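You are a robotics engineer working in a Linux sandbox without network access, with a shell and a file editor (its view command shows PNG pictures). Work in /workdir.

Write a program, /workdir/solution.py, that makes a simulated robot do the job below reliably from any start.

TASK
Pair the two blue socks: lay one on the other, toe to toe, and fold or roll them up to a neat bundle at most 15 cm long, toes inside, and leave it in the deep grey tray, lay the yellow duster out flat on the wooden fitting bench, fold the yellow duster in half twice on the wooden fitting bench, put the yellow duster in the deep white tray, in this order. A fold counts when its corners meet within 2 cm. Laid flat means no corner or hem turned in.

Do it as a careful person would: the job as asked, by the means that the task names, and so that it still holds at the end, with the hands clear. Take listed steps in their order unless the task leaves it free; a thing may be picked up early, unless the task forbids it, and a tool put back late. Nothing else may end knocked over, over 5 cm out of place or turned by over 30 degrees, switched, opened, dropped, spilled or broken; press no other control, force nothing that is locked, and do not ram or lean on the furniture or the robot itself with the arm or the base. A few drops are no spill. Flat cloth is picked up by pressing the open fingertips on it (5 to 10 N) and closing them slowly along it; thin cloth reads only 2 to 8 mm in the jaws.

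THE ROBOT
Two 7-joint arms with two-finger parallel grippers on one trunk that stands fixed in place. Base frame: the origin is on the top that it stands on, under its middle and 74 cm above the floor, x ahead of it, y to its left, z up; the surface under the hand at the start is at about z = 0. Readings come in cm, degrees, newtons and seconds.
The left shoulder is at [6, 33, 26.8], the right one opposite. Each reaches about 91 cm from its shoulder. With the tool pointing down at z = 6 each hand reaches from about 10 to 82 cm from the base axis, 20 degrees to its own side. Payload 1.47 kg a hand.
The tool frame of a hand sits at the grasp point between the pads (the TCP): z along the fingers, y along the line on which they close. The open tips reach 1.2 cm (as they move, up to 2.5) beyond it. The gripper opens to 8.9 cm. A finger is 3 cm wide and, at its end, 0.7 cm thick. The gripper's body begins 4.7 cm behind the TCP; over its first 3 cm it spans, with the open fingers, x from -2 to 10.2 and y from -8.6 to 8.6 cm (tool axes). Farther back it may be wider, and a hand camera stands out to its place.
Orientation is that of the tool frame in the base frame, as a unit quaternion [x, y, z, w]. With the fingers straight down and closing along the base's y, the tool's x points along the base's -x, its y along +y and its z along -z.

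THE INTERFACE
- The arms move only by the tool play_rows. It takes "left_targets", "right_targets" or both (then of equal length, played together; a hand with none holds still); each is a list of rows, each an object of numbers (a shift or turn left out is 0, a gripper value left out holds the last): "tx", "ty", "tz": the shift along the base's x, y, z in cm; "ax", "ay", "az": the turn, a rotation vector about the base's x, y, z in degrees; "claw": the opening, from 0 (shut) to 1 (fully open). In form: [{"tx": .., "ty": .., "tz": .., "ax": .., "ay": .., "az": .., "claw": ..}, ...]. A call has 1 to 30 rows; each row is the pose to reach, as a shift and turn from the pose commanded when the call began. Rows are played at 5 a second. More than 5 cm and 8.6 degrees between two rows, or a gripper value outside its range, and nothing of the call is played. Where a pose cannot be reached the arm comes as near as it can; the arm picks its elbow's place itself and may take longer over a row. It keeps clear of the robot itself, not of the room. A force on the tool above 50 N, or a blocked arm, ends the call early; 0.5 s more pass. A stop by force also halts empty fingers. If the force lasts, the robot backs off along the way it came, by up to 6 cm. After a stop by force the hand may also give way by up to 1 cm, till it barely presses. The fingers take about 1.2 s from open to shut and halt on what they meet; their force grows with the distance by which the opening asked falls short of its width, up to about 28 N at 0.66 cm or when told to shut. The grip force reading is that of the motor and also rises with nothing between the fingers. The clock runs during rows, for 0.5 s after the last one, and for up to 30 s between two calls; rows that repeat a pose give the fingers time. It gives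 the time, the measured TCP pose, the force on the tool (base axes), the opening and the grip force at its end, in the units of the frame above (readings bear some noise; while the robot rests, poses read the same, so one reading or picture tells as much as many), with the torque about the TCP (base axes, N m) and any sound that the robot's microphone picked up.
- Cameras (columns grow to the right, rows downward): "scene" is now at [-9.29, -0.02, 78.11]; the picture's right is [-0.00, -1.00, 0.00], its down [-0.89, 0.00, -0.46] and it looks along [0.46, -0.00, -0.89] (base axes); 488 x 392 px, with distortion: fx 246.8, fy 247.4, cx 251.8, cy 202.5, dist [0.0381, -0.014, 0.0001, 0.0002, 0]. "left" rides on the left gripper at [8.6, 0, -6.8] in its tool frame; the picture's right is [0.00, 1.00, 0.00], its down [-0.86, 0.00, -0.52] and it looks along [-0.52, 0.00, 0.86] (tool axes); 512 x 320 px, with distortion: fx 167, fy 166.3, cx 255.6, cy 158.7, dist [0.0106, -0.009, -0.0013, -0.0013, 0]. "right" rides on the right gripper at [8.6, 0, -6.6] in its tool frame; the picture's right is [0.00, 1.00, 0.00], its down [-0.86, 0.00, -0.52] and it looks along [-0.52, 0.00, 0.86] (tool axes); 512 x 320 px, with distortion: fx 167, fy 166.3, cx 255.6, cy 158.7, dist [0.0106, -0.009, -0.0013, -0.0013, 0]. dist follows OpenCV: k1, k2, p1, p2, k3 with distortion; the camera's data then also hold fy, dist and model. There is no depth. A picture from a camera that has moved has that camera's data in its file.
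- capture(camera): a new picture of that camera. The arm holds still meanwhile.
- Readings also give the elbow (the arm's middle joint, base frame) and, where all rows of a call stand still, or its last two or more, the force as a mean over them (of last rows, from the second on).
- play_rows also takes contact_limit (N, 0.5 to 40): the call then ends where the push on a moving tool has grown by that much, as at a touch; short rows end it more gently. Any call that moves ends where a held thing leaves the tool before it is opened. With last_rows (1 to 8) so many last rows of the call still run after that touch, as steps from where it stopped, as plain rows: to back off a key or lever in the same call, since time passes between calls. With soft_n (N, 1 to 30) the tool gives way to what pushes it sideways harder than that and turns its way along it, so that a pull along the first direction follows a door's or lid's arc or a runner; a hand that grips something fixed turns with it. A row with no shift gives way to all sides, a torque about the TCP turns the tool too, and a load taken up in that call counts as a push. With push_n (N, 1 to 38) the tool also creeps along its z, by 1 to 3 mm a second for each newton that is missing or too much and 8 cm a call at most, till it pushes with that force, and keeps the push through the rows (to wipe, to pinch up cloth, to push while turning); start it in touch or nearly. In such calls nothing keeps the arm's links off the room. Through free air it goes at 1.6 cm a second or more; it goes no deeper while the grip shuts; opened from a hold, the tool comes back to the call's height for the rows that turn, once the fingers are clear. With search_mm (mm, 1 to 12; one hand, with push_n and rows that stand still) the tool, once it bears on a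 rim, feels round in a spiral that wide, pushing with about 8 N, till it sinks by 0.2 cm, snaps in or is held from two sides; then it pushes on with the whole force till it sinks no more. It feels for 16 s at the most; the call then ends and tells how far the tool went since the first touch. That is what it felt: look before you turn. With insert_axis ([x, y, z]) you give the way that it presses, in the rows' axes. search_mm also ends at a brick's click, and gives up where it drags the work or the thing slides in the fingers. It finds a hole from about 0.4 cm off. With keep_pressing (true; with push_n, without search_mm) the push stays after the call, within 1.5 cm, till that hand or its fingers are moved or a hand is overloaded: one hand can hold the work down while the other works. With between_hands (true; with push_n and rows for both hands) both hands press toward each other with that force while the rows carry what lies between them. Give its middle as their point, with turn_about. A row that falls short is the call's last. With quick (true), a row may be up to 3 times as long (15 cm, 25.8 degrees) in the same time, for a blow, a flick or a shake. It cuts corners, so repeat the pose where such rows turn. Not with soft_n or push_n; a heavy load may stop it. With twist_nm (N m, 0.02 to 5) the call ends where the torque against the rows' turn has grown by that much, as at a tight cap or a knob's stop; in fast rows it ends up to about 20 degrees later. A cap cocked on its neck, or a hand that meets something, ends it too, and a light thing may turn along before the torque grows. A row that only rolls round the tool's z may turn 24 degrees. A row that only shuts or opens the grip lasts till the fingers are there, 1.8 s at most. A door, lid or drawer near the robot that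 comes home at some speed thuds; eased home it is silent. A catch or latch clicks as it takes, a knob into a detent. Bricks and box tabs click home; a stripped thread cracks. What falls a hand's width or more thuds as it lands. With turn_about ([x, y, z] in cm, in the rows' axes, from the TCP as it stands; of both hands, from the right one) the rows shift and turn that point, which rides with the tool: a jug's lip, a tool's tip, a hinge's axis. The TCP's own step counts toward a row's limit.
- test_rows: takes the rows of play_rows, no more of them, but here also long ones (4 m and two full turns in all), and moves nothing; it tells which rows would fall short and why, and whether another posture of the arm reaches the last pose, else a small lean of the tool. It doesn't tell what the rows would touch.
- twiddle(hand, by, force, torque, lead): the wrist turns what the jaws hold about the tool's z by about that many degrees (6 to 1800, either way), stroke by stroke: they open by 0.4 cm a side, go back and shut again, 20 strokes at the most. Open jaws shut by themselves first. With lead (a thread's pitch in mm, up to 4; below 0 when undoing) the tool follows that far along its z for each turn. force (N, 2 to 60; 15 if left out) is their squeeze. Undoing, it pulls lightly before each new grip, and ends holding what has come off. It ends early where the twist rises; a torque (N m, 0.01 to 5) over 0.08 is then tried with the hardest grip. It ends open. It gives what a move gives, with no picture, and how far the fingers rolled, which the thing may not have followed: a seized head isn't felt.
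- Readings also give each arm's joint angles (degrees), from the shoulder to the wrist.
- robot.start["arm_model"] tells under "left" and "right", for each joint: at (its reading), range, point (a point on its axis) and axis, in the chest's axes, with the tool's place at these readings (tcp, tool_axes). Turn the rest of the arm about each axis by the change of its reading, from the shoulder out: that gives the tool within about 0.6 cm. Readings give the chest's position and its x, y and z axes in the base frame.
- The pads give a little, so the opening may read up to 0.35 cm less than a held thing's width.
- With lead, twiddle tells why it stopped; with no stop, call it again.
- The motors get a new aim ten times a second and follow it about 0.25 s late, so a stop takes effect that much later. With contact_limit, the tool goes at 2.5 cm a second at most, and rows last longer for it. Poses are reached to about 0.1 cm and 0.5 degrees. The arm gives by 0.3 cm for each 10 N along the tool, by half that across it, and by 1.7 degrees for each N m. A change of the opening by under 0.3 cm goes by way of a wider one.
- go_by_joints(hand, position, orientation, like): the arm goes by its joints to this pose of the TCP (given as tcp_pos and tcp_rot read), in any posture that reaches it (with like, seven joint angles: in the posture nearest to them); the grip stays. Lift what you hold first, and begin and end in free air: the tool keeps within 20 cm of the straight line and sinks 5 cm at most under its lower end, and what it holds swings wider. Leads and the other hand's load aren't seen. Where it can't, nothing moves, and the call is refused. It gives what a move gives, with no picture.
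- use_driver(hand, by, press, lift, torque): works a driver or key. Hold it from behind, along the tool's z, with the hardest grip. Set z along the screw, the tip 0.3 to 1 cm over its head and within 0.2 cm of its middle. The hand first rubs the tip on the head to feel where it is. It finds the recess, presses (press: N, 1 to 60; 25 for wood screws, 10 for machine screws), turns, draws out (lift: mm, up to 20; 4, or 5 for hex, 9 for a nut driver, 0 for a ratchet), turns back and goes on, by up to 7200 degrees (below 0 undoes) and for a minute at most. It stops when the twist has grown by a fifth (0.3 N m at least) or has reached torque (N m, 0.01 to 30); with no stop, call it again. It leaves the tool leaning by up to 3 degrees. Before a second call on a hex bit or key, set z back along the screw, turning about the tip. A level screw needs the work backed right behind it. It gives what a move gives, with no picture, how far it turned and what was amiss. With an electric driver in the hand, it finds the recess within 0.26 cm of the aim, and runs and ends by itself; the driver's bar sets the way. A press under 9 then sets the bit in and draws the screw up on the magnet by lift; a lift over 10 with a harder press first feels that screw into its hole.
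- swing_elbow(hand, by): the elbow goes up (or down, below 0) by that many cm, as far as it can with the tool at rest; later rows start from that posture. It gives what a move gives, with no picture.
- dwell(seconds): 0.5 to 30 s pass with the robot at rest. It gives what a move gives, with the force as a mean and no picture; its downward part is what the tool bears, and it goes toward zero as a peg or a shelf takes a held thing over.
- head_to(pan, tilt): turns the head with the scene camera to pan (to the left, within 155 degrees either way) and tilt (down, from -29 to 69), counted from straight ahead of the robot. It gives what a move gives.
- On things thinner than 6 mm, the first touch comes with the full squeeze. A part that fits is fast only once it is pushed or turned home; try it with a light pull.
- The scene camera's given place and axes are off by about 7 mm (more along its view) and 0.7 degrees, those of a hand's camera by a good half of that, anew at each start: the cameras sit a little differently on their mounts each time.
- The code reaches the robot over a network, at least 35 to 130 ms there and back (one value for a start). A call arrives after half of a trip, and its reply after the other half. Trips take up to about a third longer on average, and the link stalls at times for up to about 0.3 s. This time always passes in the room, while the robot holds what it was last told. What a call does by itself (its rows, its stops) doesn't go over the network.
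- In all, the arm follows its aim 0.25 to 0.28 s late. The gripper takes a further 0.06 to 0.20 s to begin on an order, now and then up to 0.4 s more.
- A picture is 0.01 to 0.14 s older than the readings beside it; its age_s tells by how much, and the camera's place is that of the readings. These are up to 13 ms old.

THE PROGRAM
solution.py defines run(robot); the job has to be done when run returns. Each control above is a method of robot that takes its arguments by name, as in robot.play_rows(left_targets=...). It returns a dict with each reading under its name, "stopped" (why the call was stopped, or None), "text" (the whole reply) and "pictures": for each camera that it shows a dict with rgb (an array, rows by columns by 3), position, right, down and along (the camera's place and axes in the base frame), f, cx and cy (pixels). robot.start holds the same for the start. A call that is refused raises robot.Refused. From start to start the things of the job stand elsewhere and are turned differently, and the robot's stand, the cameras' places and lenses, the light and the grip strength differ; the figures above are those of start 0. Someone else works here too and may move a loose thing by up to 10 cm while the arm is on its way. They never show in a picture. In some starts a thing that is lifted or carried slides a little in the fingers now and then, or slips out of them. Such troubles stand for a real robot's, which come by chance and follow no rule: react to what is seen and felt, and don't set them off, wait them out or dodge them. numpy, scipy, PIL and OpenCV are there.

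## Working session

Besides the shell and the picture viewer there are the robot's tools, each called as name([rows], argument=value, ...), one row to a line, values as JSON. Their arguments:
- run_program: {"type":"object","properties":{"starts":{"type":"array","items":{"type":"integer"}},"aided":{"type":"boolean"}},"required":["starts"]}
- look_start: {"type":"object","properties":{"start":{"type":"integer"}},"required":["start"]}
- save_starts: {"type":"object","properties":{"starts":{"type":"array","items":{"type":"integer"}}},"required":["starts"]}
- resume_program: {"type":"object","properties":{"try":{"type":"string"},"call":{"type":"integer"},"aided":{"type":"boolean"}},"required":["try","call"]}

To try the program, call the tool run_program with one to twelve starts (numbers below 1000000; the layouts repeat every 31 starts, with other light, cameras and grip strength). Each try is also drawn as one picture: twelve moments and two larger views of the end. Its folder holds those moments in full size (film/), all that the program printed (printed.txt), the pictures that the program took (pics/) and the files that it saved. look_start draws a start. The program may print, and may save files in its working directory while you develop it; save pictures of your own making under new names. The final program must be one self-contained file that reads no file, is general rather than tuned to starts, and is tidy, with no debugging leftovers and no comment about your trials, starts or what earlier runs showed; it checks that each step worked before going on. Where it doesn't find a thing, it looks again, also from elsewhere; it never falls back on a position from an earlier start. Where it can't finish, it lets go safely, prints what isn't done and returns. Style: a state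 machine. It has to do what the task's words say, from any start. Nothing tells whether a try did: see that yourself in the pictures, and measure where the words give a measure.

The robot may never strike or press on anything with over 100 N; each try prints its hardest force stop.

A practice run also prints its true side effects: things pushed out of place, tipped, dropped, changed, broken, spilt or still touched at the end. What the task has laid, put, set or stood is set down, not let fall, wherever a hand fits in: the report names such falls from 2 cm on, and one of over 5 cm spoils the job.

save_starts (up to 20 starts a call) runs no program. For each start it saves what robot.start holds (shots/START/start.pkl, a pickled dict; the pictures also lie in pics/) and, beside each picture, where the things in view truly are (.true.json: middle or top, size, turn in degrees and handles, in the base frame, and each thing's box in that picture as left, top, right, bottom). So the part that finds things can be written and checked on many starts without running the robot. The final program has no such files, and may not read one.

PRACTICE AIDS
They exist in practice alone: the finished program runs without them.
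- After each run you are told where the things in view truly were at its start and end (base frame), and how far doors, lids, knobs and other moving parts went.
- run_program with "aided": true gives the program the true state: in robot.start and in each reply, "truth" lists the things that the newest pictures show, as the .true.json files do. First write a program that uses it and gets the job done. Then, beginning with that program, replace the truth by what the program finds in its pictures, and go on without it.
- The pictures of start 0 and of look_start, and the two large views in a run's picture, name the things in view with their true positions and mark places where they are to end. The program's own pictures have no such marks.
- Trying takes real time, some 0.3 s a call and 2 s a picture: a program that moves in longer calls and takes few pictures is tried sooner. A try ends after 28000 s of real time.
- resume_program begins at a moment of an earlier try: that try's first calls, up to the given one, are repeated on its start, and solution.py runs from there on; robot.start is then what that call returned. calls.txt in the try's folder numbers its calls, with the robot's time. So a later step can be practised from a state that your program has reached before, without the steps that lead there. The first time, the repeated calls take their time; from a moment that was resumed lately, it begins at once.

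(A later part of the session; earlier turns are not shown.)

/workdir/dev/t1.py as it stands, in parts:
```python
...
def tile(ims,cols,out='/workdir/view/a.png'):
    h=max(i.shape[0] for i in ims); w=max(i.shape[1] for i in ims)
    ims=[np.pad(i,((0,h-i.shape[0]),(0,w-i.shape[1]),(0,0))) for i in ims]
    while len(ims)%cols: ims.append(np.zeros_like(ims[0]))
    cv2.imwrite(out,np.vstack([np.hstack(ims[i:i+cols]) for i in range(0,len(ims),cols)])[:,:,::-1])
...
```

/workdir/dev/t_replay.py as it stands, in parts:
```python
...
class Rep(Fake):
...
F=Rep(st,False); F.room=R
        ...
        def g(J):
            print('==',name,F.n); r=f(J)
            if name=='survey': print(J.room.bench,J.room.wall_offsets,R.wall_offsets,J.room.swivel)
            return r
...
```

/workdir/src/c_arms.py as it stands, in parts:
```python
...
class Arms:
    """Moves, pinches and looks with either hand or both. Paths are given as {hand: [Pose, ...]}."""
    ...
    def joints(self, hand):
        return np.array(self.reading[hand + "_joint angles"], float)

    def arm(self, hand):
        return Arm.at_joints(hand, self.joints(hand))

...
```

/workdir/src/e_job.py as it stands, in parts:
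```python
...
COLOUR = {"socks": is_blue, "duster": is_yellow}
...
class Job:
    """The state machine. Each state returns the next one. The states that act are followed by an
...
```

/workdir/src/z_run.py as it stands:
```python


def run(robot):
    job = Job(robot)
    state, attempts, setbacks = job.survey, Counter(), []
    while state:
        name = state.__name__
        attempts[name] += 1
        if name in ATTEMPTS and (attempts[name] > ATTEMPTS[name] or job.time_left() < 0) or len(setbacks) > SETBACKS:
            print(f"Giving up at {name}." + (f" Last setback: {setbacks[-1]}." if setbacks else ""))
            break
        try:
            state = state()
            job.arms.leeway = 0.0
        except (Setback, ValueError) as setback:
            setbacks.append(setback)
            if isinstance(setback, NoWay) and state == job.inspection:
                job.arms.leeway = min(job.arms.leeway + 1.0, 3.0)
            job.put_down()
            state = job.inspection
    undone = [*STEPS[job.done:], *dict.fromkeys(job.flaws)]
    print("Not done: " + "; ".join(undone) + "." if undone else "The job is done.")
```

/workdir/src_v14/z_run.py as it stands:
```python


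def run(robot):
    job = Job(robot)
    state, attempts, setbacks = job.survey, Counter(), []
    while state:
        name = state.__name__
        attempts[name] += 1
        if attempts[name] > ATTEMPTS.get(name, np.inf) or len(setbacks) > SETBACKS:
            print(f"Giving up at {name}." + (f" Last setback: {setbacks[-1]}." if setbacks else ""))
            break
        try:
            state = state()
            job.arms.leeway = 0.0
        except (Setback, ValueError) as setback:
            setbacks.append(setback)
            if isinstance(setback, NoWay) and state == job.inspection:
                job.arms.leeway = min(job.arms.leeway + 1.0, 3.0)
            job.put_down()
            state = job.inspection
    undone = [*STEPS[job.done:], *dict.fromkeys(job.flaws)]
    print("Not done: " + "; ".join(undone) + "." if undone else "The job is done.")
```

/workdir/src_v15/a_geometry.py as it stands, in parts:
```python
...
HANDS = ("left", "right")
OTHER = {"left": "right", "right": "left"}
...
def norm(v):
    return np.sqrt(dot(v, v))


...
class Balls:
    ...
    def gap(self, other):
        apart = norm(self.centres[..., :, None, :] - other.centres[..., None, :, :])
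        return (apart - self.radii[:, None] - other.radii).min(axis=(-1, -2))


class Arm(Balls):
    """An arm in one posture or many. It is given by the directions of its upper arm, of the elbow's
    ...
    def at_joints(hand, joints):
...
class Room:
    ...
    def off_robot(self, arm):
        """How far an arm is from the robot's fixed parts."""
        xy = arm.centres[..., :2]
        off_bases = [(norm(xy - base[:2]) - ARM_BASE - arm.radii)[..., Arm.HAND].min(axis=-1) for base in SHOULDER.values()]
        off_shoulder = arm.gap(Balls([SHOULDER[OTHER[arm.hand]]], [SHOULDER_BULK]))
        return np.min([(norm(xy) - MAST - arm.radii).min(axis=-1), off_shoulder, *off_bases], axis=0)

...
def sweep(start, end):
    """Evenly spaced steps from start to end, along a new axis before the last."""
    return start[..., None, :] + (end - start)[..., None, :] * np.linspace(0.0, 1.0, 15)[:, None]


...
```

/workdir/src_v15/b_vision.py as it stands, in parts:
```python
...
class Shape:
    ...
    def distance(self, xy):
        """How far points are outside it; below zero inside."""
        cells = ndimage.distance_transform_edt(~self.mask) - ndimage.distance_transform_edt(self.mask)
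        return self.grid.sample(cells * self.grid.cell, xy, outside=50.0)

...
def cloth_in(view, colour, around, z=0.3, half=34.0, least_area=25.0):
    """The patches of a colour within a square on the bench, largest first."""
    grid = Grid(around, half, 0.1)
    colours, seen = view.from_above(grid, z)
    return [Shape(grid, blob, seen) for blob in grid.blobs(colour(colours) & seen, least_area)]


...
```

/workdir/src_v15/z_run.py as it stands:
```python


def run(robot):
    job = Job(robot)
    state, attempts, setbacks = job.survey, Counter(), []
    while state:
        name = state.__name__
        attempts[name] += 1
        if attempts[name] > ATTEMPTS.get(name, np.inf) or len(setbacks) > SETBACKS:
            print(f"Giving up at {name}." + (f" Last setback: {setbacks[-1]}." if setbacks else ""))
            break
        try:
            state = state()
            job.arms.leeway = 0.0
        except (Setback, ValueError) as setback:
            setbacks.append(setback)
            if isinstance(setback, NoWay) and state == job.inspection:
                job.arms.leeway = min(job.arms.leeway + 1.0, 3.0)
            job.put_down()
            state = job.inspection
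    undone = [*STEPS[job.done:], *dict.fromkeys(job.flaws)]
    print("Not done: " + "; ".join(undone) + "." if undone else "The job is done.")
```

```bash
cd /workdir; cat dev/fake.py; cat dev/t_dry.py; cat dev/t_replay.py; cat dev/tail.py; cat dev/hooks.py | head -80
```

```text
exec(open('/workdir/dev/kin.py').read())
class Fake:
    """kinematic stand-in with the min-norm follower"""
    class Refused(Exception): pass
    def __init__(s,start,verbose=True):
        s.start=dict(pickle.load(open(f'/workdir/shots/{start}/start.pkl','rb'))); s.r=dict(s.start); s.verbose=verbose; s.rows=s.swings=0; s.room=None; s.worst={}; s.t=0
    def put(s,hand,J):
        a=Arm.at_joints(hand,J); s.r[hand+'_tcp_pos']=list(a.tip-finger_length(0.)*a.tool[2]); s.r[hand+'_tcp_rot']=list(Rotation.from_matrix(a.tool).inv().as_quat()); s.r[hand+'_joint angles']=list(J)
    def watch(s,hand,Q):
        a=Arm.at_joints(hand,Q)
        for k,x in(('wall',s.room.off_walls(a).min()),('clear',s.room.clearance(a).min()),('range',in_range(Q).min())): s.worst[k]=min(s.worst.get(k,9),round(float(x),1))
    def go_by_joints(s,hand,position,orientation,like):
        if s.verbose: print('swing',hand,np.round(position),np.round(like))
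        p=Pose.of_tool(np.array(position),Rotation.from_quat(orientation),0.); q=follow(hand,np.array(like),[p]*3,0.)[-1]
        Q=sweep(np.array(s.r[hand+'_joint angles']),q); t=Arm.at_joints(hand,Q).tip
        if norm(t[-1]-raised(p.xy,p.z))>0.5: raise s.Refused('out of reach')
        if norm(t-sweep(t[0],t[-1])).max()>22 or t[:,2].min()<min(t[0,2],t[-1,2])-5: raise s.Refused('bow')
        s.watch(hand,Q); s.t+=1+np.abs(Q[-1]-Q[0]).max()/60
        s.put(hand,q); s.swings+=1; return dict(s.r,stopped=None)
    def play_rows(s,**k):
        for hand in HANDS:
            if hand+'_targets' in k:
                T=k[hand+'_targets']; assert len(T)<=30; prev=(np.zeros(3),Rotation.identity()); P=[]
                for t in T:
                    cur=(np.array([t['tx'],t['ty'],t['tz']]),Rotation.from_rotvec([t['ax'],t['ay'],t['az']],degrees=True))
                    assert norm(cur[0]-prev[0])<5 and np.degrees((cur[1]*prev[1].inv()).magnitude())<8.6,(norm(cur[0]-prev[0]),np.degrees((cur[1]*prev[1].inv()).magnitude())); prev=cur
                    P.append(Pose.of_tool(np.array(s.r[hand+'_tcp_pos'])+cur[0],cur[1]*Rotation.from_quat(s.r[hand+'_tcp_rot']),0.))
                Q=follow(hand,np.array(s.r[hand+'_joint angles']),P,0.); s.watch(hand,Q); s.put(hand,Q[-1])
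                s.r[hand+'_gripper_width']=max(T[-1]['claw']*OPEN,0.8); s.rows+=len(T)
        s.t+=0.7+len(T)/5
        return dict(s.r,stopped=None)
    def swing_elbow(s,hand,by):
        q=np.array(s.r[hand+'_joint angles']); a=Arm.at_joints(hand,q); p=a.pose(0.); w=a.swivel(); z=a.elbow[2]+by; s.elbows=getattr(s,'elbows',0)+1
        for _ in range(40):
            w+=2*np.sign(w)*-np.sign(by); S=Arm.at_pose(hand,p,w).joints(); n=follow(hand,S[np.abs(S-q).max(1).argmin()],[p],0.)[0]
            if np.abs(n-q).max()>60: break
            q=n
            if (Arm.at_joints(hand,q).elbow[2]-z)*by>0: break
        s.put(hand,q); return dict(s.r,stopped=None)
exec(open('/workdir/dev/fake.py').read())
import time,traceback
shift_since=lambda *a:np.zeros(2); tray_gone=lambda *a:False
def poly(P):
    g=Grid(P.mean(0),30.,0.1); m=np.zeros(g.points.shape[:2],np.uint8); cv2.fillPoly(m,[((P-g.origin)/0.1).round().astype(np.int32)[:,::-1]],1); return Shape(g,m>0,np.ones_like(m,bool))
def things(l,name):
    out={}
    for k in [l]+[x for x in map(int,os.listdir('/workdir/shots')) if x%31==l and x!=l]:
        for c in('scene','left','right'):
            for t in json.load(open(f'/workdir/shots/{k}/pics/000_{c}.true.json'))['things']:
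                if name in t['name']: out[tuple(np.round(np.array(t['centre'][:2])/2))]=np.array(t['own_corners'])[:,:2]
    return list(out.values())
def fit(A,B):
    a,b=A.mean(0),B.mean(0); U,_,V=np.linalg.svd((A-a).T@(B-b)); return lambda P:(P-a)@(U@V)+b
v=pv(views(0,'*inspect_socks0*','028')[0]); S0=cloth_in(v,is_blue,v.position[:2],half=45.); T0=things(0,'sock')[0]; S0=min(S0,key=lambda s:norm(s.centre-T0.mean(0)))
if os.environ.get('SW'): Room.best_swivel=lambda s,h:float(os.environ['SW'])*(h=='right')
_clear=Arms.clear
def clear(A,hand,Q,alone):
    ok=_clear(A,hand,Q,alone); who=sys._getframe(1).f_code.co_name
    if not ok.all() and os.environ.get('V') and (who!='safe_rows' or not ok[0]):
        a=Arm.at_joints(hand,Q); g=A.room.off_walls(a); d=g-np.minimum(A.room.off_walls(A.arm(hand))-.2,-.6); i,b=np.unravel_index(d.argmin(),d.shape); gap=a.gap(A.arm(OTHER[hand]))
        P=Arm.at_joints(hand,Q[i]).pose(0.)
        print('   ',who,[sys._getframe(k).f_code.co_name for k in range(2,6)][-3:],hand,f'rows{len(Q)} first{ok.argmin()} worst{i} ball{b} {g[i,b]:.1f} nominal{A.room.off_walls(A.room.arm(hand,P))[b]:.1f} other{gap.min():.1f} sw{A.arm(hand).swivel():.0f}>{a.swivel()[i]:.0f}',A.joints(hand)[:4].round(),Q[i,:4].round(),P.xy.round(),round(P.z),P.lean.round(),"O",A.pose(OTHER[hand]).xy.round(),A.joints(OTHER[hand]).round(),A.room.arm(hand,P).gap(A.room.idle[OTHER[hand]]).round(1),round(A.pose(hand).roll(hand)))
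    return ok
Arms.clear=clear
_se=Arms.set_elbow
def se(A,h,w): n=A.robot.swings; _se(A,h,w); A.robot.elbows=getattr(A.robot,'elbows',0)+A.robot.swings-n
Arms.set_elbow=se
_feel=Arms.feel
def feel(A,goals,step,force):
    if len(goals)==2 and step==0.2:
        g0=norm(A.pose('left').xy-A.pose('right').xy); g1=norm(goals['left'].xy-goals['right'].xy); goals={h:A.pose(h).toward(g,max((27.6-g0)/(g1-g0),0.01)) for h,g in goals.items()}
    return _feel(A,goals,step,force)
Arms.feel=feel
_pf=plan_flap
def plan_flap(*a):
    p=_pf(*a)
    if p[0]<float(os.environ.get('F',-3)) and os.environ.get('V'):
        R,f=a[:2]; h,g,goal=p[1:]; rows=Pose.stacked(R.rows({h:g},{h:fold_path(g,goal,f.height,f.lean)},4.)[h]); arm=R.arm(h,rows)
        print('    flap',round(p[0],1),h,g.xy.round(),goal.round(),'rims %.1f lim %.1f wall %.1f robot %.1f idle %.1f'%(R.off_rims(replace(g,lean=a[3]*8),f.opening),arm.limits.min(),R.off_walls(arm).min(),R.off_robot(arm).min(),arm.gap(R.idle[OTHER[h]]).min()),R.home['right'].xy.round(),R.home['right'].swivel)
    return p
_ph=plan_halving
def plan_halving(*a):
    p=_ph(*a); out.append('H%.1f'%p[0]); return p
_pp=plan_place
def plan_place(R,h,t,f,*a):
    p=_pp(R,h,t,f,*a)
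    if p[0]<-1.5 and sys._getframe(1).f_code.co_name=='stow': out.append('P%s%.1f l%d'%('D' if f is QUARTERED else 'S',p[0],norm(p[1].lean)))
    return p
_ps=plan_stow
def plan_stow(R,f,e,i,*a):
    p=_ps(R,f,e,i,*a)
    if p[0]<-3 and sys._getframe(1).f_code.co_name=='stow': out.append('W%s%.1f rim%.1f'%('D' if f is QUARTERED else 'S',p[0],R.off_rims(replace(p[2],lean=i*12.),f.opening)))
    return p
for l in list(map(int,sys.argv[1:])) or range(31):
    r=Fake(l,False); J=Job(r); R=J.room=J.arms.room=r.room=layout(l); A=J.arms; A.travel({}); A.picture=lambda c:None; out=[]; cpu=time.time()
    def find_tray(n): A.look(replace(R.trays[n],size=R.trays[n].size+4)); return R.trays[n]
    J.find_tray=find_tray
    def step(name,sh,only=None):
        def find(n): b=Box.around(np.vstack([s.outline for s in sh])); A.look(replace(b,size=b.size+5)); return sh
        J.find=find; r.worst={}; nm='look'
        try:
            nxt=getattr(J,'inspect_'+name)(); nm=nxt and nxt.__name__
            if nxt and not nm.startswith('insp'): nxt()
            bad={k:x for k,x in r.worst.items() if x<{'wall':-.3,'clear':-1,'range':2}[k]}
            if bad: out.append(f'{nm} {bad}'.replace("'",''))
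            return nm
        except Setback as e: out.append(f'{nm} !{e}'); J.put_down(); return nm
    for k in('white','grey'): R.trays.setdefault(k,Box(R.bench.centre+unit(R.bench.angle)*-52,0.,np.full(2,20.)))
    socks=[poly(fit(T0,T)(S0.outline)) for T in things(l,'sock')[:2]]
    if len(socks)==2:
        if step('socks',socks)=='draw_sock':
            try: J.stack_socks()
            except Setback as e: out.append(f'stack !{e}'); J.put_down()
        if J.stack:
            low=J.stack.lower; J.leg=low.leg; step('socks',[low.shape])
            for L in(22.,12.): step('socks',[poly(Box(low.cuff-low.leg*L/2,heading(low.leg),np.array([L,10.])).corners())])
            step('socks',[poly(Box(R.trays['grey'].centre,R.trays['grey'].angle,np.array([12,10.])).corners())])
    else: out.append('NOSOCKS')
    fs=sorted(f for f in glob.glob('/workdir/runs/0[23]*/views/*inspect_duster0*') if int(f.split('start')[1].split('/')[0])%31==l); seq=[]
    for f in fs[::max(len(fs)//5,1)][:5]:
        v=pv(f); sh=J.patches(v,'duster',v.position[:2])
        if sh and sh[0].whole: J.folds=[]; J.areas=[]; seq.append(step('duster',sh))
    if not fs:
        v=pv(views(0,'*inspect_duster0*','028')[0]); sh=cloth_in(v,is_yellow,v.position[:2],half=45.)[0]; step('duster',[poly(sh.outline-sh.centre+R.duster['centre'][:2])])
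    J.sites=J.sites or Sites(R); i=J.sites.score.argmax(); sp=J.spread or Spread(0,0,J.sites.centre[i],J.sites.ahead[i],J.sites.across[i]); J.folds=[]
    for c,a in((sp.centre,sp.ahead),(J.sites.centre[i],J.sites.ahead[i])):
        step('duster',[poly(Box(c,heading(a),np.array([28.2,29.8])).corners())])
        if not J.folds: out.append('NOFOLD'); continue
        step('duster',[poly(replace(J.places['duster'],size=np.array(J.halving.half.size+[.7,.5])).corners())])
        if len(J.folds)<2: continue
        step('duster',[poly(Box(J.places['duster'].centre,heading(J.folds[0]),np.array(J.halving.half.size[::-1]/[1,2]+[.5,1.4])).corners())])
    print(l,int(R.swivel['right']),f'cpu{time.time()-cpu:.0f} sw{r.swings} el{getattr(r,"elbows",0)}',' | '.join(out),flush=True)
exec(open('/workdir/dev/t1.py').read()); exec(open('/workdir/dev/lays.py').read()); exec(open('/workdir/src/z_run.py').read())
exec(open('/workdir/dev/fake.py').read().split('\n',1)[1])
run_,s=sys.argv[1],int(sys.argv[2]); R=layout(s%31)
pics=[f for f in sorted(glob.glob(f'/workdir/runs/{run_}_start{s}/pics/*.png')) if '/000_' not in f]
class Rep(Fake):
    n=0; state=''
    def head_to(s,**k): s.n+=1; return dict(s.r,stopped=None)
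    def capture(s,camera):
        s.n+=1; f=pics.pop(0); p=json.load(open(f[:-4]+'.json')); p['rgb']=cv2.imread(f)[:,:,::-1].copy()
        if camera!='scene':
            h=f.split('_')[-1][:-4]; rot=Rotation.from_quat(s.r[camera+'_tcp_rot']); tip=np.array(s.r[camera+'_tcp_pos'])
            d=norm(tip+rot.apply(CAMERA_IN_TOOL)-p['position'])
            if d>1.0 or h!=camera: print('  SYNC',s.n,f[-13:],camera,round(d,1))
        return {'pictures':{camera:p}}
    def watch(s,hand,Q):
        a=Arm.at_joints(hand,Q); g=R.wall_offsets-a.centres[...,:2]@R.wall_normals.T-a.radii[:,None]; o=R.off_walls(a)[...,len(a.radii):]
        if g.min()<1.0 or o.min()<2:
            i=np.unravel_index(g.argmin(),g.shape); print(s.n+1,s.what,hand,'wall',i[-1],'part',i[-2],'step',i[0],round(g.min(),1),'shelf %.1f'%(o.min()/2),np.round(Q[0]),np.round(Q[-1]))
    def go_by_joints(s,**k): s.what='J'; r=Fake.go_by_joints(s,**k); s.n+=1; return r
    def play_rows(s,**k):
        s.what='P'; r=Fake.play_rows(s,**k); s.n+=1
        for h in HANDS:
            if h+'_targets' in k: s.r[h+'_tcp_pos']=list(np.array(s.r[h+'_tcp_pos']))
        return r
import os
st=s
Arms.correct=lambda s,v,h:v.block_fingers(*s.measured(h),s.width(h))
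F=Rep(st,False); F.room=R
for name in('survey','inspect_socks','inspect_duster','stack_socks','drag_duster','spread_duster','fold_in_half','fold_in_quarter','stow_duster'):
    def wrapf(f,name=name):
        def g(J):
            print('==',name,F.n); r=f(J)
            if name=='survey': print(J.room.bench,J.room.wall_offsets,R.wall_offsets,J.room.swivel)
            return r
        g.__name__=name; return g
    setattr(Job,name,wrapf(getattr(Job,name)))
try: run(F)
except IndexError: print('out of pictures')


# ---- development aids ----
import os, time
np.set_printoptions(precision=2, suppress=True, linewidth=200)
START = int(os.getcwd().split('start')[-1].split('_')[0])
def log(*a):
    with open('log.txt','a') as f: print(*a,file=f)
class Spy:
    def __init__(s, robot):
        s.r=robot; s.start=robot.start; s.Refused=robot.Refused; s.n=0; s.truth=robot.start.get('truth'); s.t=0
    def __getattr__(s,name):
        def call(**k):
            t=time.time(); r=getattr(s.r,name)(**k); s.n+=1; s.t=r.get('time_s',s.t)
            hs=[h for h in HANDS if h+'_targets' in k or k.get('hand')==h]
            n=max([len(k.get(h+'_targets',[])) for h in HANDS])
            log(f"[{s.n}] {name} {n or ''} r{time.time()-t:.0f} t{r.get('time_s','')} {(r.get('stopped') or '')[:90]} {' '.join(r.get('pictures',{}))}", *[f"{h[0]} {r.get(h+'_tcp_pos')} F{r.get(h+'_ft_force')} w{r.get(h+'_gripper_width')} g{r.get(h+'_gripper_force')} E{np.round(r.get(h+'_elbow',0)).astype(int).tolist()} J{np.round(r.get(h+'_joint angles',0)).astype(int).tolist()} M{r.get(h+'_wrist_torque')}".replace(', ',',') for h in hs])
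            if name=='go_by_joints': log('     like',np.round(k['like']).astype(int).tolist())
            s.live=r.get('truth')
            if name=='capture' and isinstance(r.get('truth'),list):
                s.truth=r['truth']
                for t in r['truth']:
                    if 'own_corners' in t and t['name'][:4] in WATCH: log('     T',t['name'][:4],t['own_corners'],'top',t['top_z'],'open',t['lies_open'])
            return r
        return call
WATCH=['blue','yell']
_pic=Arms.picture
def _picture(self,camera):
    v=_pic(self,camera); v.tag=f'{self.robot.n:03d}'
    import pickle; os.makedirs('views',exist_ok=True)
    pickle.dump(dict(v.__dict__,rgb=np.clip(v.rgb+0.5,0,255).astype(np.uint8),blocked=np.packbits(v.blocked)),open(f'views/{v.tag}_{camera}_{NOTE[0]}.pkl','wb')); return v
Arms.picture=_picture
NOTE=['']
def note(t): NOTE[0]=t; log('==',t)
real_run=globals().get('run')
def run(robot):
    import traceback
    r=Spy(robot); log('start',START,time.ctime())
    try: main(r)
    except Exception as e: log(traceback.format_exc()); print('EXC',repr(e)[:100])
    log('end',time.ctime())
def V(*a): return np.array(a,float)

def true_room(T):
    b=[t for t in T if 'bench' in t['name']][0]; R=Room(Box(V(*b['top'][:2]),b['yaw'],V(134,78)))
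    for t in T:
        if 'tray' in t['name']: R.trays[t['name'].split()[1]]=Box(V(*t.get('centre',t.get('top'))[:2]),t['yaw'],V(21,20))
    return R

import traceback, json
LAST=['']; FORCE=[None]; PEEK=[True]
STAGE={'stack_socks':1,'fold_toes':2,'fold_heels':3,'stow_socks':4,'fold_in_half':1,'fold_in_quarter':2,'stow_duster':3}
def hook(name):
    f=getattr(Job,name)
    def g(J):
        if name.startswith('inspect'): note(f'{name}{STAGE.get(LAST[0],0) if (name[8:]=="socks")==("sock" in LAST[0] or LAST[0] in("fold_toes","fold_heels")) else 0}')
        else: note(name); LAST[0]=name
        t=time.process_time()
        try: nxt=f(J)
        except Exception as e:
            log('SETBACK',e)
            if not isinstance(e,Setback): log(traceback.format_exc())
            raise
        log('CPU %.1f'%(time.process_time()-t))
        if name=='survey' and 'truth' in J.arms.robot.start:
            R=known_room()[0]; log('ROOM',J.room.wall_offsets-R.wall_offsets,[(k,round(float(norm(t.centre-R.trays[k].centre)),1)) for k,t in J.room.trays.items() if k in R.trays])
        if name=='inspect_duster' and J.spread and nxt==J.spread_duster: log('SPREAD',J.spread.centre,heading(J.spread.ahead),J.spread.height)
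        if name.startswith('inspect') and FORCE[0]: nxt=FORCE[0](J,nxt)
        return nxt
    g.__name__=name; setattr(Job,name,g)
for _n in [*ATTEMPTS,'inspect_socks','inspect_duster']: hook(_n)
_find=Job.find
def find(J,name):
    S=_find(J,name)
    if name=='duster' and J.folds: log('AX',(S[0].box.centre.round(1).tolist(),round(float(S[0].box.angle),1),round(float(heading(J.folds[-1])),1),round(float(heading(J.folds[0])),1),*J.halving.half.size.round(1).tolist()))
    log('SEEN',[(round(s.area),s.box.size.round(1).tolist(),round(float(norm(s.outline[::3,None]-s.outline[::3]).max()),1)) for s in S]); return S
Job.find=find
_ft=Job.find_tray
def find_tray(J,name):
    old=NOTE[0]; NOTE[0]='tray'
    try: t=_ft(J,name)
    finally: NOTE[0]=old
    log('TRAY',name,t.centre.round(1),t.angle); return t
Job.find_tray=find_tray
_scoop,_open=Arms.scoop,Arms.open_from
def peek(): return PEEK[0] and any(k in NOTE[0] for k in('stow_duster','quarter','test'))
def scoop(A,grips,*a):
    _scoop(A,grips,*a); log('HELD',*[A.width(h) for h in grips])
    if peek(): A.picture(next(iter(grips)))
def open_from(A,hand,*a):
    if peek(): A.picture(hand)
    _open(A,hand,*a)
    if peek(): A.picture(hand)
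Arms.scoop,Arms.open_from=scoop,open_from
def setvar(v):
    log('VAR',v)
    for k,x in v.items():
        if isinstance(x,dict) and not isinstance(globals().get(k),dict): globals()[k].__dict__.update(x)
        else: globals()[k]=x
def known_room():
    o=json.load(open('/workdir/dev/rooms.json'))[str(START%31)]; B=lambda b:Box(V(*b[0]),b[1],V(*b[2]))
    R=Room(B(o['bench'])); R.trays={k:B(t) for k,t in o['trays'].items()}; return R,Box(V(*o['duster']),0.,V(24,24))
def true_corners(r): return V(*[t for t in r.truth if 'duster' in t['name']][0]['own_corners'])
```

save_starts(starts=[1017])

```text
shots/1017: start.pkl, pics/000_scene.true.json, pics/000_right.true.json, pics/000_left.true.json
```

```bash
cd /workdir; cat dev/t1.py | head -30; cat dev/kin.py | head -30; sed -n 1,150p src/a_geometry.py | head -90; cat runs/051_start1017/pics/019_right.json | head -c 900
```

```text
import sys,json,glob; 
src=''.join(open(f).read() for f in sorted(glob.glob('/workdir/src/[a-y]_*.py'))); exec(src)
np.set_printoptions(precision=2,suppress=True,linewidth=160)
def loadv(f):
    p=json.load(open(f[:-4]+'.json')); p['rgb']=cv2.imread(f)[:,:,::-1].copy(); return View(p)
def top(view,centre,half=20,z=0.3,cell=0.1):
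    g=Grid(centre,half,cell); c,seen=view.from_above(g,z); im=np.clip(c-4,0,255).astype(np.uint8)[::-1,::-1].copy()
    im[~seen[::-1,::-1]]//=2
    n=im.shape[0]-1
    px=lambda p:(int(round(n-(p[1]-g.origin[1])/cell)),int(round(n-(p[0]-g.origin[0])/cell)))
    return im,px
def tile(ims,cols,out='/workdir/view/a.png'):
    h=max(i.shape[0] for i in ims); w=max(i.shape[1] for i in ims)
    ims=[np.pad(i,((0,h-i.shape[0]),(0,w-i.shape[1]),(0,0))) for i in ims]
    while len(ims)%cols: ims.append(np.zeros_like(ims[0]))
    cv2.imwrite(out,np.vstack([np.hstack(ims[i:i+cols]) for i in range(0,len(ims),cols)])[:,:,::-1])
def text(im,t,p=(3,12),c=(255,0,0)): cv2.putText(im,t,p,0,0.42,c,1,cv2.LINE_AA)
def show_duster(v,around,half=21,cell=0.1):
    sh=cloth_in(v,is_yellow,around)
    if not sh: return top(v,around,half,cell=cell)[0]
    s=sh[0]; im,px=top(v,s.box.centre,half,cell=cell)
    for c in s.corners():
        cv2.circle(im,px(c.xy),2,(255,0,0),-1); text(im,f'{c.quality():.2f} {c.angle:.0f}',(px(c.xy)[0]-30,px(c.xy)[1]-5),(0,0,160))
    text(im,f'{s.area:.0f} {s.whole}'); return im
import pickle
def pv(f):
    d=pickle.load(open(f,'rb')); v=View.__new__(View); v.__dict__.update(d); v.rgb=v.rgb.astype(np.float32); v.blocked=np.unpackbits(d['blocked'])[:v.rgb.shape[0]*v.rgb.shape[1]].reshape(v.rgb.shape[:2])>0; return v
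def views(start,pat,run='*'):
    d=sorted(glob.glob(f'/workdir/runs/{run}_start{start}'))[-1]; return sorted(glob.glob(f'{d}/views/{pat}.pkl'))
exec(open('/workdir/dev/t1.py').read()); exec(open('/workdir/dev/lays.py').read())
import re,os
M=pickle.load(open('/workdir/shots/0/start.pkl','rb'))['arm_model']
def fk(hand,q):
    m=M[hand]; P=np.array(m['point'])+[0,0,26.8]; A=np.array(m['axis']); tcp=np.array(m['tcp'])+[0,0,26.8]; T=np.array(m['tool_axes']).T
    for i in range(7):
        R=Rotation.from_rotvec(A[i]*(q[i]-m['at'][i]),degrees=True); p=P[i].copy()
        P[i+1:]=R.apply(P[i+1:]-p)+p if i<6 else P[i+1:]; 
        if i<6: A[i+1:]=R.apply(A[i+1:])
        tcp=R.apply(tcp-p)+p; T=R.as_matrix()@T
    return P,A,tcp,T
def entries():
    for f in glob.glob('/workdir/runs/'+os.environ.get('R','')+'*/log.txt'):
        s=int(f.split('start')[1].split('/')[0])
        for line in open(f):
            for m in re.finditer(r' ([lr]) (\[[^]]*\]) F\S+ w\S+ g\S+ E(\[[^]]*\]) J(\[[^]]*\])',line):
                yield s,f,line,{'l':'left','r':'right'}[m[1]],np.array(json.loads(m[2])),np.array(json.loads(m[3])),np.array(json.loads(m[4]),float)
"""Pairs the blue socks and puts them in the grey tray, then lays out the yellow duster, folds it
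twice and puts it in the white tray.

Lengths are in cm and angles in degrees, in the robot's base frame; the bench top is at z = 0.
"""
from collections import Counter
from contextlib import suppress
from dataclasses import dataclass, field, replace
from itertools import chain, permutations, product, repeat

import cv2
import numpy as np
from scipy import ndimage
from scipy.optimize import least_squares
from scipy.spatial.transform import Rotation

HANDS = ("left", "right")
OTHER = {"left": "right", "right": "left"}
SHOULDER = {"left": np.array([6.0, 33.0, 26.8]), "right": np.array([6.0, -33.0, 26.8])}
OPEN = 8.89                 # widest opening of the jaws
CAMERA_IN_TOOL = np.array([8.6, 0.0, -6.7])
CAMERA_AXES = np.array([[0.0, 1.0, 0.0], [-0.855, 0.0, -0.518], [-0.518, 0.0, 0.855]])     # right, down, along
UPPER_ARM, FOREARM = np.array([29.3, 5.25]), np.array([34.25, -7.75])       # along each one's axis and across it
HAND_LENGTH = 27.2          # from the shut fingertips back to the flange
WRIST_OFFSET = 7.6          # from the flange across to the wrist joint
WRIST_SPAN = (16.5, 63.4)   # usable distances of the wrist joint from the shoulder
JOINT_RANGE = np.array([[-175, -116, -175, -3, -175, -95, -175], [175, 118, 175, 181, 175, 178, 175]])
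SHELF_HEIGHT, SHELF_DEPTH = 61.5, 24.0      # of the shelf on the wall behind the bench
ARM_BASE, SHOULDER_BULK, MAST = 8.5, 12.5, 4.0      # radii of an arm's base, of its shoulder and of the head's mast
HOUSING_ANGLE = 31.0        # by which the housing on one side of a shoulder has to point away from a wall beside it
ROLL_LIMIT = 162.0          # of the last joint, in plans
UP = np.array([0.0, 0.0, 1.0])
SWIVEL = 25.0               # by which an elbow is swung from straight up where it needs room
STOP = 0.8                  # what a stop on the way counts against a cm that an arm lacks of free room
SIGN = {"left": 1.0, "right": -1.0}
CLEAR = 11.0                # height at which the fingertips pass over everything on the bench
FINGER_END = 0.7            # thickness of a fingertip
TRAY_SIDE, TRAY_HEIGHT = 20.0, 4.6


class Setback(Exception):
    """A step went wrong in a way that a new look and another attempt may mend."""


class NoWay(Setback):
    """A move was refused; nothing has moved."""


def best(options):
    """The option with the highest score, which is its first entry."""
    option = max(options, key=lambda option: option[0], default=None)
    if option is None:
        raise Setback("there is no way to take the cloth")
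    return option


# --------------------------------------------------------------------------------------------
# Plane geometry and poses
# --------------------------------------------------------------------------------------------

def unit(angle):
    return np.stack([np.cos(np.radians(angle)), np.sin(np.radians(angle))], -1)


def heading(v):
    return np.degrees(np.arctan2(v[..., 1], v[..., 0]))


def wrap(angle, around=0.0, period=360.0):
    return (angle - around + period / 2) % period - period / 2 + around


def dot(a, b):
    return np.einsum("...i,...i", a, b)


def norm(v):
    return np.sqrt(dot(v, v))


def direction(v):
    return v / np.maximum(norm(v), 1e-9)[..., None]


def left_of(v):
    return np.stack([-v[..., 1], v[..., 0]], -1)


def square_to(v, toward):
    """The direction at a right angle to v that is nearer to another."""
{"position": [35.98, 16.41, 44.05], "right": [0.5891, -0.808, 0.0043], "down": [-0.7679, -0.5582, 0.3144], "along": [-0.2517, -0.1885, -0.9493], "f": 167.0, "cx": 255.6, "cy": 158.7, "fy": 166.3, "dist": [0.0106, -0.009, -0.0013, -0.0013, 0], "model": "radial", "age_s": 0.035}
```

```bash
cd /workdir; cat > /tmp/rep17.py <<'EOF'
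src_=open('/workdir/dev/t_replay.py').read().replace("F=Rep(st,False)","F=Rep(st,True)").split("try: run(F)")[0]
exec(src_)
_sw=Arms.swing
def sw(A,hand,goal,posture):
    try: _sw(A,hand,goal,posture)
    except Setback as e:
        Q=sweep(A.joints(hand),posture); a=Arm.at_joints(hand,Q); t=a.tip
        print('  !!',F.n,hand,e,A.joints(hand).round(),posture.round(),'bow',norm(t-sweep(t[0],t[-1])).max().round(1),'gap',a.gap(A.arm(OTHER[hand])).min().round(1),'robot',A.room.off_robot(a).min().round(1)); raise
Arms.swing=sw
_tr=Arms.travel
def tr(A,goals,*a):
    print('travel',F.n,{h:(g.xy.round(),round(float(g.z)),round(float(g.turn)),g.lean.round(),float(g.swivel)) for h,g in goals.items()},{h:A.joints(h).round() for h in HANDS}); _tr(A,goals,*a)
Arms.travel=tr
_it=Arms.itinerary
def it(A,legs):
    r=_it(A,legs); print('   itin',[h for h,_ in legs],round(float(r[0]),1),[(h,p.round().tolist()) for h,_,p in r[1]]); return r
Arms.itinerary=it
_lk=Arms.look
def lk(A,box): print('look',box); return _lk(A,box)
Arms.look=lk
try: run(F)
except IndexError: print('out of pictures')
EOF
timeout 200 python /tmp/rep17.py 051 1017 2>&1 | cut -c1-420
```

```text
== survey 0
travel 6 {} {'left': array([-50., -20.,  19., 123.,   7.,  76., 147.]), 'right': array([145., -43., -66., 110., -38.,  90., -95.])}
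   itin ['left', 'right'] 13.6 [('left', [-60.0, -27.0, 0.0, 161.0, 0.0, 46.0, 0.0]), ('right', [165.0, 39.0, -135.0, 159.0, 31.0, 56.0, -81.0]), ('right', [157.0, 34.0, -140.0, 160.0, 28.0, 51.0, -21.0])]
   itin ['right', 'left'] 13.6 [('right', [165.0, 39.0, -135.0, 159.0, 31.0, 56.0, -81.0]), ('right', [157.0, 34.0, -140.0, 160.0, 28.0, 51.0, -21.0]), ('left', [-60.0, -27.0, 0.0, 161.0, 0.0, 46.0, 0.0])]
   itin ['right', 'left', 'right'] 13.6 [('right', [165.0, 39.0, -135.0, 159.0, 31.0, 56.0, -81.0]), ('right', [157.0, 34.0, -140.0, 160.0, 28.0, 51.0, -21.0]), ('left', [-60.0, -27.0, 0.0, 161.0, 0.0, 46.0, 0.0])]
   itin ['left', 'right', 'left'] 13.6 [('left', [-60.0, -27.0, 0.0, 161.0, 0.0, 46.0, 0.0]), ('right', [165.0, 39.0, -135.0, 159.0, 31.0, 56.0, -81.0]), ('right', [157.0, 34.0, -140.0, 160.0, 28.0, 51.0, -21.0])]
swing left [21. 58. 12.] [-60. -27.   0. 161.   0.  46.   0.]
  !! 7 right the right arm would touch something [145. -43. -66. 110. -38.  90. -95.] [ 165.   39. -135.  159.   31.   56.  -81.] bow 12.5 gap 13.2 robot 9.5
== survey 7
travel 13 {} {'left': array([-60., -27.,   0., 161.,   0.,  46.,   0.]), 'right': array([145., -43., -66., 110., -38.,  90., -95.])}
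   itin ['left', 'right'] 13.9 [('right', [165.0, 39.0, -135.0, 159.0, 31.0, 56.0, -81.0]), ('right', [157.0, 34.0, -140.0, 160.0, 28.0, 51.0, -21.0])]
   itin ['right', 'left'] 13.9 [('right', [165.0, 39.0, -135.0, 159.0, 31.0, 56.0, -81.0]), ('right', [157.0, 34.0, -140.0, 160.0, 28.0, 51.0, -21.0])]
   itin ['right', 'left', 'right'] 13.9 [('right', [165.0, 39.0, -135.0, 159.0, 31.0, 56.0, -81.0]), ('right', [157.0, 34.0, -140.0, 160.0, 28.0, 51.0, -21.0])]
   itin ['left', 'right', 'left'] 13.9 [('right', [165.0, 39.0, -135.0, 159.0, 31.0, 56.0, -81.0]), ('right', [157.0, 34.0, -140.0, 160.0, 28.0, 51.0, -21.0])]
swing right [ 31. -19.  13.] [ 165.   39. -135.  159.   31.   56.  -81.]
14 J right wall 0 part 1 step 0 -2.7 shelf -0.3 [145. -43. -66. 110. -38.  90. -95.] [ 165.   39. -135.  159.   31.   56.  -81.]
swing right [ 34. -25.  12.] [ 157.   34. -140.  160.   28.   51.  -21.]
look Box(centre=array([35.98, 16.3 ]), angle=np.float64(44.75665520139367), size=array([30., 50.]))
travel 15 {'right': (array([31., 12.]), 34, 36, array([10.,  8.]), 0.0), 'left': (array([21., 58.]), 11, 60, array([0., 0.]), 0.0)} {'left': array([-60., -27.,   0., 161.,   0.,  46.,   0.]), 'right': array([ 157.,   34., -140.,  160.,   28.,   51.,  -21.])}
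   itin ['left', 'right'] 0.2 [('right', [156.0, 19.0, -103.0, 102.0, 16.0, 70.0, 14.0])]
swing right [30. 12. 36.] [ 156.   19. -103.  102.   16.   70.   14.]
look Box(centre=array([-27.93, -47.07]), angle=np.float64(44.75665520139367), size=array([30., 50.]))
travel 17 {'left': (array([-25., -28.]), 38, 22, array([ -0., -25.]), 0.0), 'right': (array([ 36., -25.]), 11, 15, array([0., 0.]), 0.0)} {'left': array([-60., -27.,   0., 161.,   0.,  46.,   0.]), 'right': array([ 156.,   19., -103.,  102.,   16.,   70.,   14.])}
   itin ['left', 'right'] 135.3 [('left', [45.0, -11.0, 0.0, 145.0, 0.0, 46.0, 73.0]), ('left', [121.0, 27.0, -0.0, 62.0, -13.0, 70.0, 145.0]), ('right', [151.0, 30.0, -134.0, 156.0, 28.0, 50.0, -22.0])]
   itin ['right', 'left'] 125.7 [('right', [151.0, 30.0, -134.0, 156.0, 28.0, 50.0, -22.0]), ('left', [-15.0, -39.0, 45.0, 159.0, 31.0, 56.0, 49.0]), ('left', [121.0, 27.0, -0.0, 62.0, -13.0, 70.0, 145.0])]
   itin ['right', 'left', 'right'] 125.0 [('right', [157.0, 34.0, -140.0, 160.0, 28.0, 51.0, -21.0]), ('left', [-15.0, -39.0, 45.0, 159.0, 31.0, 56.0, 49.0]), ('left', [121.0, 27.0, -0.0, 62.0, -13.0, 70.0, 145.0]), ('right', [151.0, 30.0, -134.0, 156.0, 28.0, 50.0, -22.0])]
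   itin ['left', 'right', 'left'] 125.7 [('right', [151.0, 30.0, -134.0, 156.0, 28.0, 50.0, -22.0]), ('left', [-15.0, -39.0, 45.0, 159.0, 31.0, 56.0, 49.0]), ('left', [121.0, 27.0, -0.0, 62.0, -13.0, 70.0, 145.0])]
swing right [ 34. -25.  12.] [ 157.   34. -140.  160.   28.   51.  -21.]
swing left [31. 19. 13.] [-15. -39.  45. 159.  31.  56.  49.]
  !! 19 left the left arm would touch something [-15. -39.  45. 159.  31.  56.  49.] [121.  27.  -0.  62. -13.  70. 145.] bow 18.7 gap -7.8 robot -7.7
swing left [28. 17. 15.] [  5. -34.  31. 156.  19.  60.  64.]
swing left [28. 17. 15.] [ 26. -30.  11. 157.   6.  58.  75.]
swing left [28. 17. 15.] [ 36. -30.  -0. 157.  -0.  57.  80.]
swing left [11.  2. 23.] [ 78.   7.   2. 111.   0. 104. 117.]
swing left [11.  2. 23.] [ 55.   8.  27. 111.  -1. 104. 120.]
swing left [11.  2. 23.] [ 32.  11.  52. 111.  -4. 104. 124.]
== survey 27
travel 33 {} {'left': array([ 32.,  11.,  52., 111.,  -4., 104., 124.]), 'right': array([ 157.,   34., -140.,  160.,   28.,   51.,  -21.])}
   itin ['left', 'right'] 6.5 [('left', [-90.0, -39.0, 45.0, 159.0, 31.0, 56.0, 39.0]), ('left', [-60.0, -27.0, 0.0, 161.0, 0.0, 46.0, 0.0])]
   itin ['right', 'left'] 6.5 [('left', [-90.0, -39.0, 45.0, 159.0, 31.0, 56.0, 39.0]), ('left', [-60.0, -27.0, 0.0, 161.0, 0.0, 46.0, 0.0])]
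   itin ['right', 'left', 'right'] 6.5 [('left', [-90.0, -39.0, 45.0, 159.0, 31.0, 56.0, 39.0]), ('left', [-60.0, -27.0, 0.0, 161.0, 0.0, 46.0, 0.0])]
   itin ['left', 'right', 'left'] 6.5 [('left', [-90.0, -39.0, 45.0, 159.0, 31.0, 56.0, 39.0]), ('left', [-60.0, -27.0, 0.0, 161.0, 0.0, 46.0, 0.0])]
swing left [26. 54. 13.] [-90. -39.  45. 159.  31.  56.  39.]
swing left [21. 58. 12.] [-60. -27.   0. 161.   0.  46.   0.]
look Box(centre=array([37.45, 16.54]), angle=np.float64(44.12834442682227), size=array([30., 50.]))
travel 35 {'right': (array([32., 13.]), 34, 35, array([11.,  7.]), 0.0), 'left': (array([21., 58.]), 11, 60, array([0., 0.]), 0.0)} {'left': array([-60., -27.,   0., 161.,   0.,  46.,   0.]), 'right': array([ 157.,   34., -140.,  160.,   28.,   51.,  -21.])}
   itin ['left', 'right'] 0.2 [('right', [149.0, 19.0, -98.0, 100.0, 16.0, 71.0, 14.0])]
swing right [32. 13. 36.] [149.  19. -98. 100.  16.  71.  14.]
look Box(centre=array([-27.15, -46.13]), angle=np.float64(44.12834442682227), size=array([30., 50.]))
travel 37 {'left': (array([-25., -27.]), 38, 22, array([ -0., -25.]), 0.0), 'right': (array([ 36., -25.]), 11, 15, array([0., 0.]), 0.0)} {'left': array([-60., -27.,   0., 161.,   0.,  46.,   0.]), 'right': array([149.,  19., -98., 100.,  16.,  71.,  14.])}
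   itin ['left', 'right'] 130.1 [('left', [45.0, -11.0, 0.0, 145.0, 0.0, 46.0, 73.0]), ('left', [121.0, 23.0, -0.0, 67.0, -13.0, 69.0, 146.0]), ('right', [151.0, 30.0, -134.0, 156.0, 28.0, 50.0, -22.0])]
   itin ['right', 'left'] 119.9 [('right', [151.0, 30.0, -134.0, 156.0, 28.0, 50.0, -22.0]), ('left', [-15.0, -39.0, 45.0, 159.0, 31.0, 56.0, 50.0]), ('left', [121.0, 23.0, -0.0, 67.0, -13.0, 69.0, 146.0])]
   itin ['right', 'left', 'right'] 119.3 [('right', [157.0, 34.0, -140.0, 160.0, 28.0, 51.0, -21.0]), ('left', [-15.0, -39.0, 45.0, 159.0, 31.0, 56.0, 50.0]), ('left', [121.0, 23.0, -0.0, 67.0, -13.0, 69.0, 146.0]), ('right', [151.0, 30.0, -134.0, 156.0, 28.0, 50.0, -22.0])]
   itin ['left', 'right', 'left'] 119.9 [('right', [151.0, 30.0, -134.0, 156.0, 28.0, 50.0, -22.0]), ('left', [-15.0, -39.0, 45.0, 159.0, 31.0, 56.0, 50.0]), ('left', [121.0, 23.0, -0.0, 67.0, -13.0, 69.0, 146.0])]
swing right [ 34. -25.  12.] [ 157.   34. -140.  160.   28.   51.  -21.]
swing left [31. 19. 13.] [-15. -39.  45. 159.  31.  56.  50.]
  !! 39 left the left arm would touch something [-15. -39.  45. 159.  31.  56.  50.] [121.  23.  -0.  67. -13.  69. 146.] bow 18.0 gap -7.6 robot -8.8
swing left [28. 17. 15.] [  5. -34.  31. 156.  18.  60.  64.]
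swing left [28. 17. 15.] [ 26. -30.  10. 157.   6.  58.  75.]
swing left [28. 17. 15.] [ 36. -30.  -0. 157.  -0.  57.  80.]
swing left [10.  1. 23.] [ 80.  12.   4. 105.   0. 110. 120.]
swing right [ 36. -25.  12.] [ 151.   30. -134.  156.   28.   50.  -22.]
out of pictures
```

```bash
cd /workdir; cat > /tmp/rep17b.py <<'EOF'
src_=open('/workdir/dev/t_replay.py').read().split("try: run(F)")[0]
exec(src_)
ims=[]
_p=Job.patches
def p(J,view,name,around,half=45.):
    all_=cloth_in(view,COLOUR[name],around,half=half); r=_p(J,view,name,around,half)
    print('  patches',name,view.position.round(),[(s.centre.round().tolist(),round(s.area),round(float(J.room.bench.distance(s.centre)),1)) for s in all_],len(r))
    if name=='duster':
        im=np.clip(view.rgb,0,255).astype(np.uint8).copy(); im[view.blocked]//=2; ims.append(im)
    return r
Job.patches=p
_s=Job.search
def s(J,name,views=()):
    print('search',name,J.room.bench,R.bench); return _s(J,name,views)
Job.search=s
try: run(F)
except IndexError: print('out of pictures')
tile(ims[:8],4)
EOF
timeout 200 python /tmp/rep17b.py 051 1017 2>&1 | cut -c1-300; sed -n 1,380p src/b_vision.py | grep -n "def cloth_in" -A32; grep -n "def is_yellow" -A10 src/b_vision.py; grep -n "def bench_in" -A45 src/b_vision.py
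```

```text
== survey 0
== survey 7
14 J right wall 0 part 1 step 0 -2.7 shelf -0.3 [145. -43. -66. 110. -38.  90. -95.] [ 165.   39. -135.  159.   31.   56.  -81.]
search socks Box(centre=array([  4.02, -15.38]), angle=np.float64(44.75665520139367), size=array([134.,  78.])) Box(centre=array([24. ,  3.5]), angle=-135.0, size=array([134.,  78.]))
  patches socks [-14.  -6.  78.] [([60.0, 33.0], 267, 6.2), ([66.0, 37.0], 86, 13.9)] 0
  patches socks [-14.   6.  78.] [([63.0, 32.0], 268, 8.1), ([70.0, 41.0], 243, 19.5)] 0
  patches socks [-10.  -0.  78.] [([62.0, 32.0], 256, 7.3), ([70.0, 40.0], 242, 18.9)] 0
  patches socks [36. 16. 44.] [] 0
== survey 27
search socks Box(centre=array([  5.15, -14.79]), angle=np.float64(44.12834442682227), size=array([134.,  78.])) Box(centre=array([24. ,  3.5]), angle=-135.0, size=array([134.,  78.]))
  patches socks [-14.  -6.  78.] [([53.0, 40.0], 99, 5.7)] 0
  patches socks [-14.   6.  78.] [([58.0, 35.0], 182, 5.9), ([66.0, 43.0], 122, 17.0)] 0
  patches socks [-10.   0.  78.] [([53.0, 43.0], 35, 7.7)] 0
  patches socks [37. 17. 44.] [] 0
out of pictures
Traceback (most recent call last):
  File "/tmp/rep17b.py", line 18, in <module>
    tile(ims[:8],4)
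    ~~~~^^^^^^^^^^^
  File "<string>", line 13, in tile
ValueError: max() iterable argument is empty
245:def cloth_in(view, colour, around, z=0.3, half=34.0, least_area=25.0):
246-    """The patches of a colour within a square on the bench, largest first."""
247-    grid = Grid(around, half, 0.1)
248-    colours, seen = view.from_above(grid, z)
249-    return [Shape(grid, blob, seen) for blob in grid.blobs(colour(colours) & seen, least_area)]
250-
251-
252-def shift_since(shape, view, colour, near):
253-    """How far a shape's outline round a point is out in a newer picture; None if it is not there."""
254-    grid = Grid(near, 9.0, 0.1)
255-    colours, seen = view.from_above(grid, 0.3)
256-    mask = ndimage.binary_opening(colour(colours) & seen, iterations=2)
257-    distance = ndimage.distance_transform_edt(~(mask & ndimage.binary_dilation(seen & ~mask))) * grid.cell
258-    points = shape.outline[norm(shape.outline - near) < norm(shape.outline - near).min() + 3.5]
259-    points = points[grid.sample(ndimage.binary_erosion(seen, iterations=6), points) > 0.5]
260-    if len(points) < 10 or not mask.any():
261-        return None
262-    shifts = Grid(np.zeros(2), 1.5, 0.1).points.reshape(-1, 2)
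263-    misfit = np.minimum(grid.sample(distance, points + shifts[:, None], 1.0), 1.0).mean(axis=1)
264-    best = (misfit + 0.06 * norm(shifts)).argmin()
265-    return shifts[best] if misfit[best] < 0.5 else None
266-
267-
268-def square_corners(shape):
269-    """The corners, in order, of a patch that has four square corners and straight sides; else None."""
270-    corners = sorted(sorted(shape.corners(), key=Corner.quality)[-4:], key=lambda corner: corner.index)
271-    if not shape.whole or len(corners) < 4 or min(corner.quality() for corner in corners) < 0.45:
272-        return None
273-    points = np.array([corner.xy for corner in corners])
274-    sides = np.roll(points, -1, axis=0) - points
275-    dents = cross(direction(sides)[:, None], shape.outline - points[:, None]).min(axis=0)
276-    return corners if np.abs(dents).max() < 1.3 else None
277-
134:def is_yellow(colours):
135-    red, green, blue = np.moveaxis(colours, -1, 0)
136-    fair = (green > 1.9 * blue) & (red < 1.55 * green) & (red > green) & (red > 35)
137-    return ndimage.binary_propagation(fair & (green > 2.25 * blue), mask=fair)
138-
139-
140-def is_blue(colours):
141-    red, green, blue = np.moveaxis(colours, -1, 0)
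142-    sure = (blue > 1.42 * red) & (blue > 1.17 * green) & (blue > 30)
143-    sure = ndimage.binary_opening(sure, iterations=2)
144-    return ndimage.binary_dilation(sure, iterations=4, mask=blue > red)
319:def bench_in(views):
320-    """The rectangle of the wooden top that the robot stands on, from the head's pictures. It is
321-    fitted to the wood's edges together with the error in the camera's mounting."""
322-    grid = Grid((20.0, 10.0), 115.0, 0.5)
323-    woods = [ndimage.binary_opening(Surfaces(view, grid, 0.0).wood, iterations=3) for view in views]
324-    parts = grid.blobs(ndimage.binary_dilation(np.any(woods, axis=0), iterations=4), 3000.0)
325-    if not parts:
326-        return None
327-    rough = Box.around(grid.points[parts[0] & np.any(woods, axis=0)])
328-    rays = []
329-    for view, wood in zip(views, woods):
330-        edge = grid.points[ndimage.binary_dilation(~wood) & wood & ndimage.binary_erosion(view.from_above(grid, 0.0)[1], iterations=3)]
331-        edge = edge[np.abs(rough.distance(edge)) < 9.0][::3]
332-        rays.append((np.c_[edge, np.zeros(len(edge))] - view.position) @ view.axes.T)
333-
334-    def misfit(x, tolerance):
335-        bench, shift, twist = Box(x[:2], x[2], BENCH_SIZE), x[3:6], Rotation.from_rotvec(x[6:], degrees=True)
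336-        parts = [x[3:] * tolerance * 0.4] * 8
337-        for view, local in zip(views, rays):
338-            origin, ray = view.position + shift @ view.axes, twist.apply(local) @ view.axes
339-            parts.append(bench.distance(origin[:2] - ray[:, :2] * origin[2] / ray[:, 2:]))
340-        return np.concatenate(parts)
341-
342-    x = np.r_[rough.centre, rough.angle, np.zeros(6)]
343-    for tolerance in (4.0, 2.0, 1.0):
344-        x = least_squares(misfit, x, loss="arctan", f_scale=tolerance, args=(tolerance,)).x
345-    return Box(x[:2], x[2], BENCH_SIZE)
346-
347-
348-def tray_gone(view, tray):
349-    """Whether a picture shows the bench's wood where a tray should be."""
350-    grid = Grid(tray.centre, 30.0, 0.4)
351-    wood = ndimage.binary_opening(Surfaces(view, grid, TRAY_HEIGHT).wood, iterations=2)
352-    return np.sum(wood & (tray.distance(grid.points) < -1.5)) * grid.cell ** 2 > 12.0
353-
354-
355-def trays_in(view, bench, around):
356-    """The trays that a hand's picture shows near a point, each as (how white it is, its rim)."""
357-    grid = Grid(around, 42.0, 0.4)
358-    rim, foot = Surfaces(view, grid, TRAY_HEIGHT), Surfaces(view, grid, 0.0)
359-    on_bench = bench.distance(grid.points) < 1.0
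360-    plain = rim.plain & on_bench & ~foot.wood
361-    inside = (plain + 0.2 * rim.cloth - 3.0 * rim.wood - 0.7 * foot.wood - 1.0 * ~on_bench).astype(np.float32)
362-    outside = (rim.wood | foot.wood).astype(np.float32)
363-    offsets, trays = Grid(np.zeros(2), 18.0, grid.cell).points, []
364-    for _ in range(2):
```

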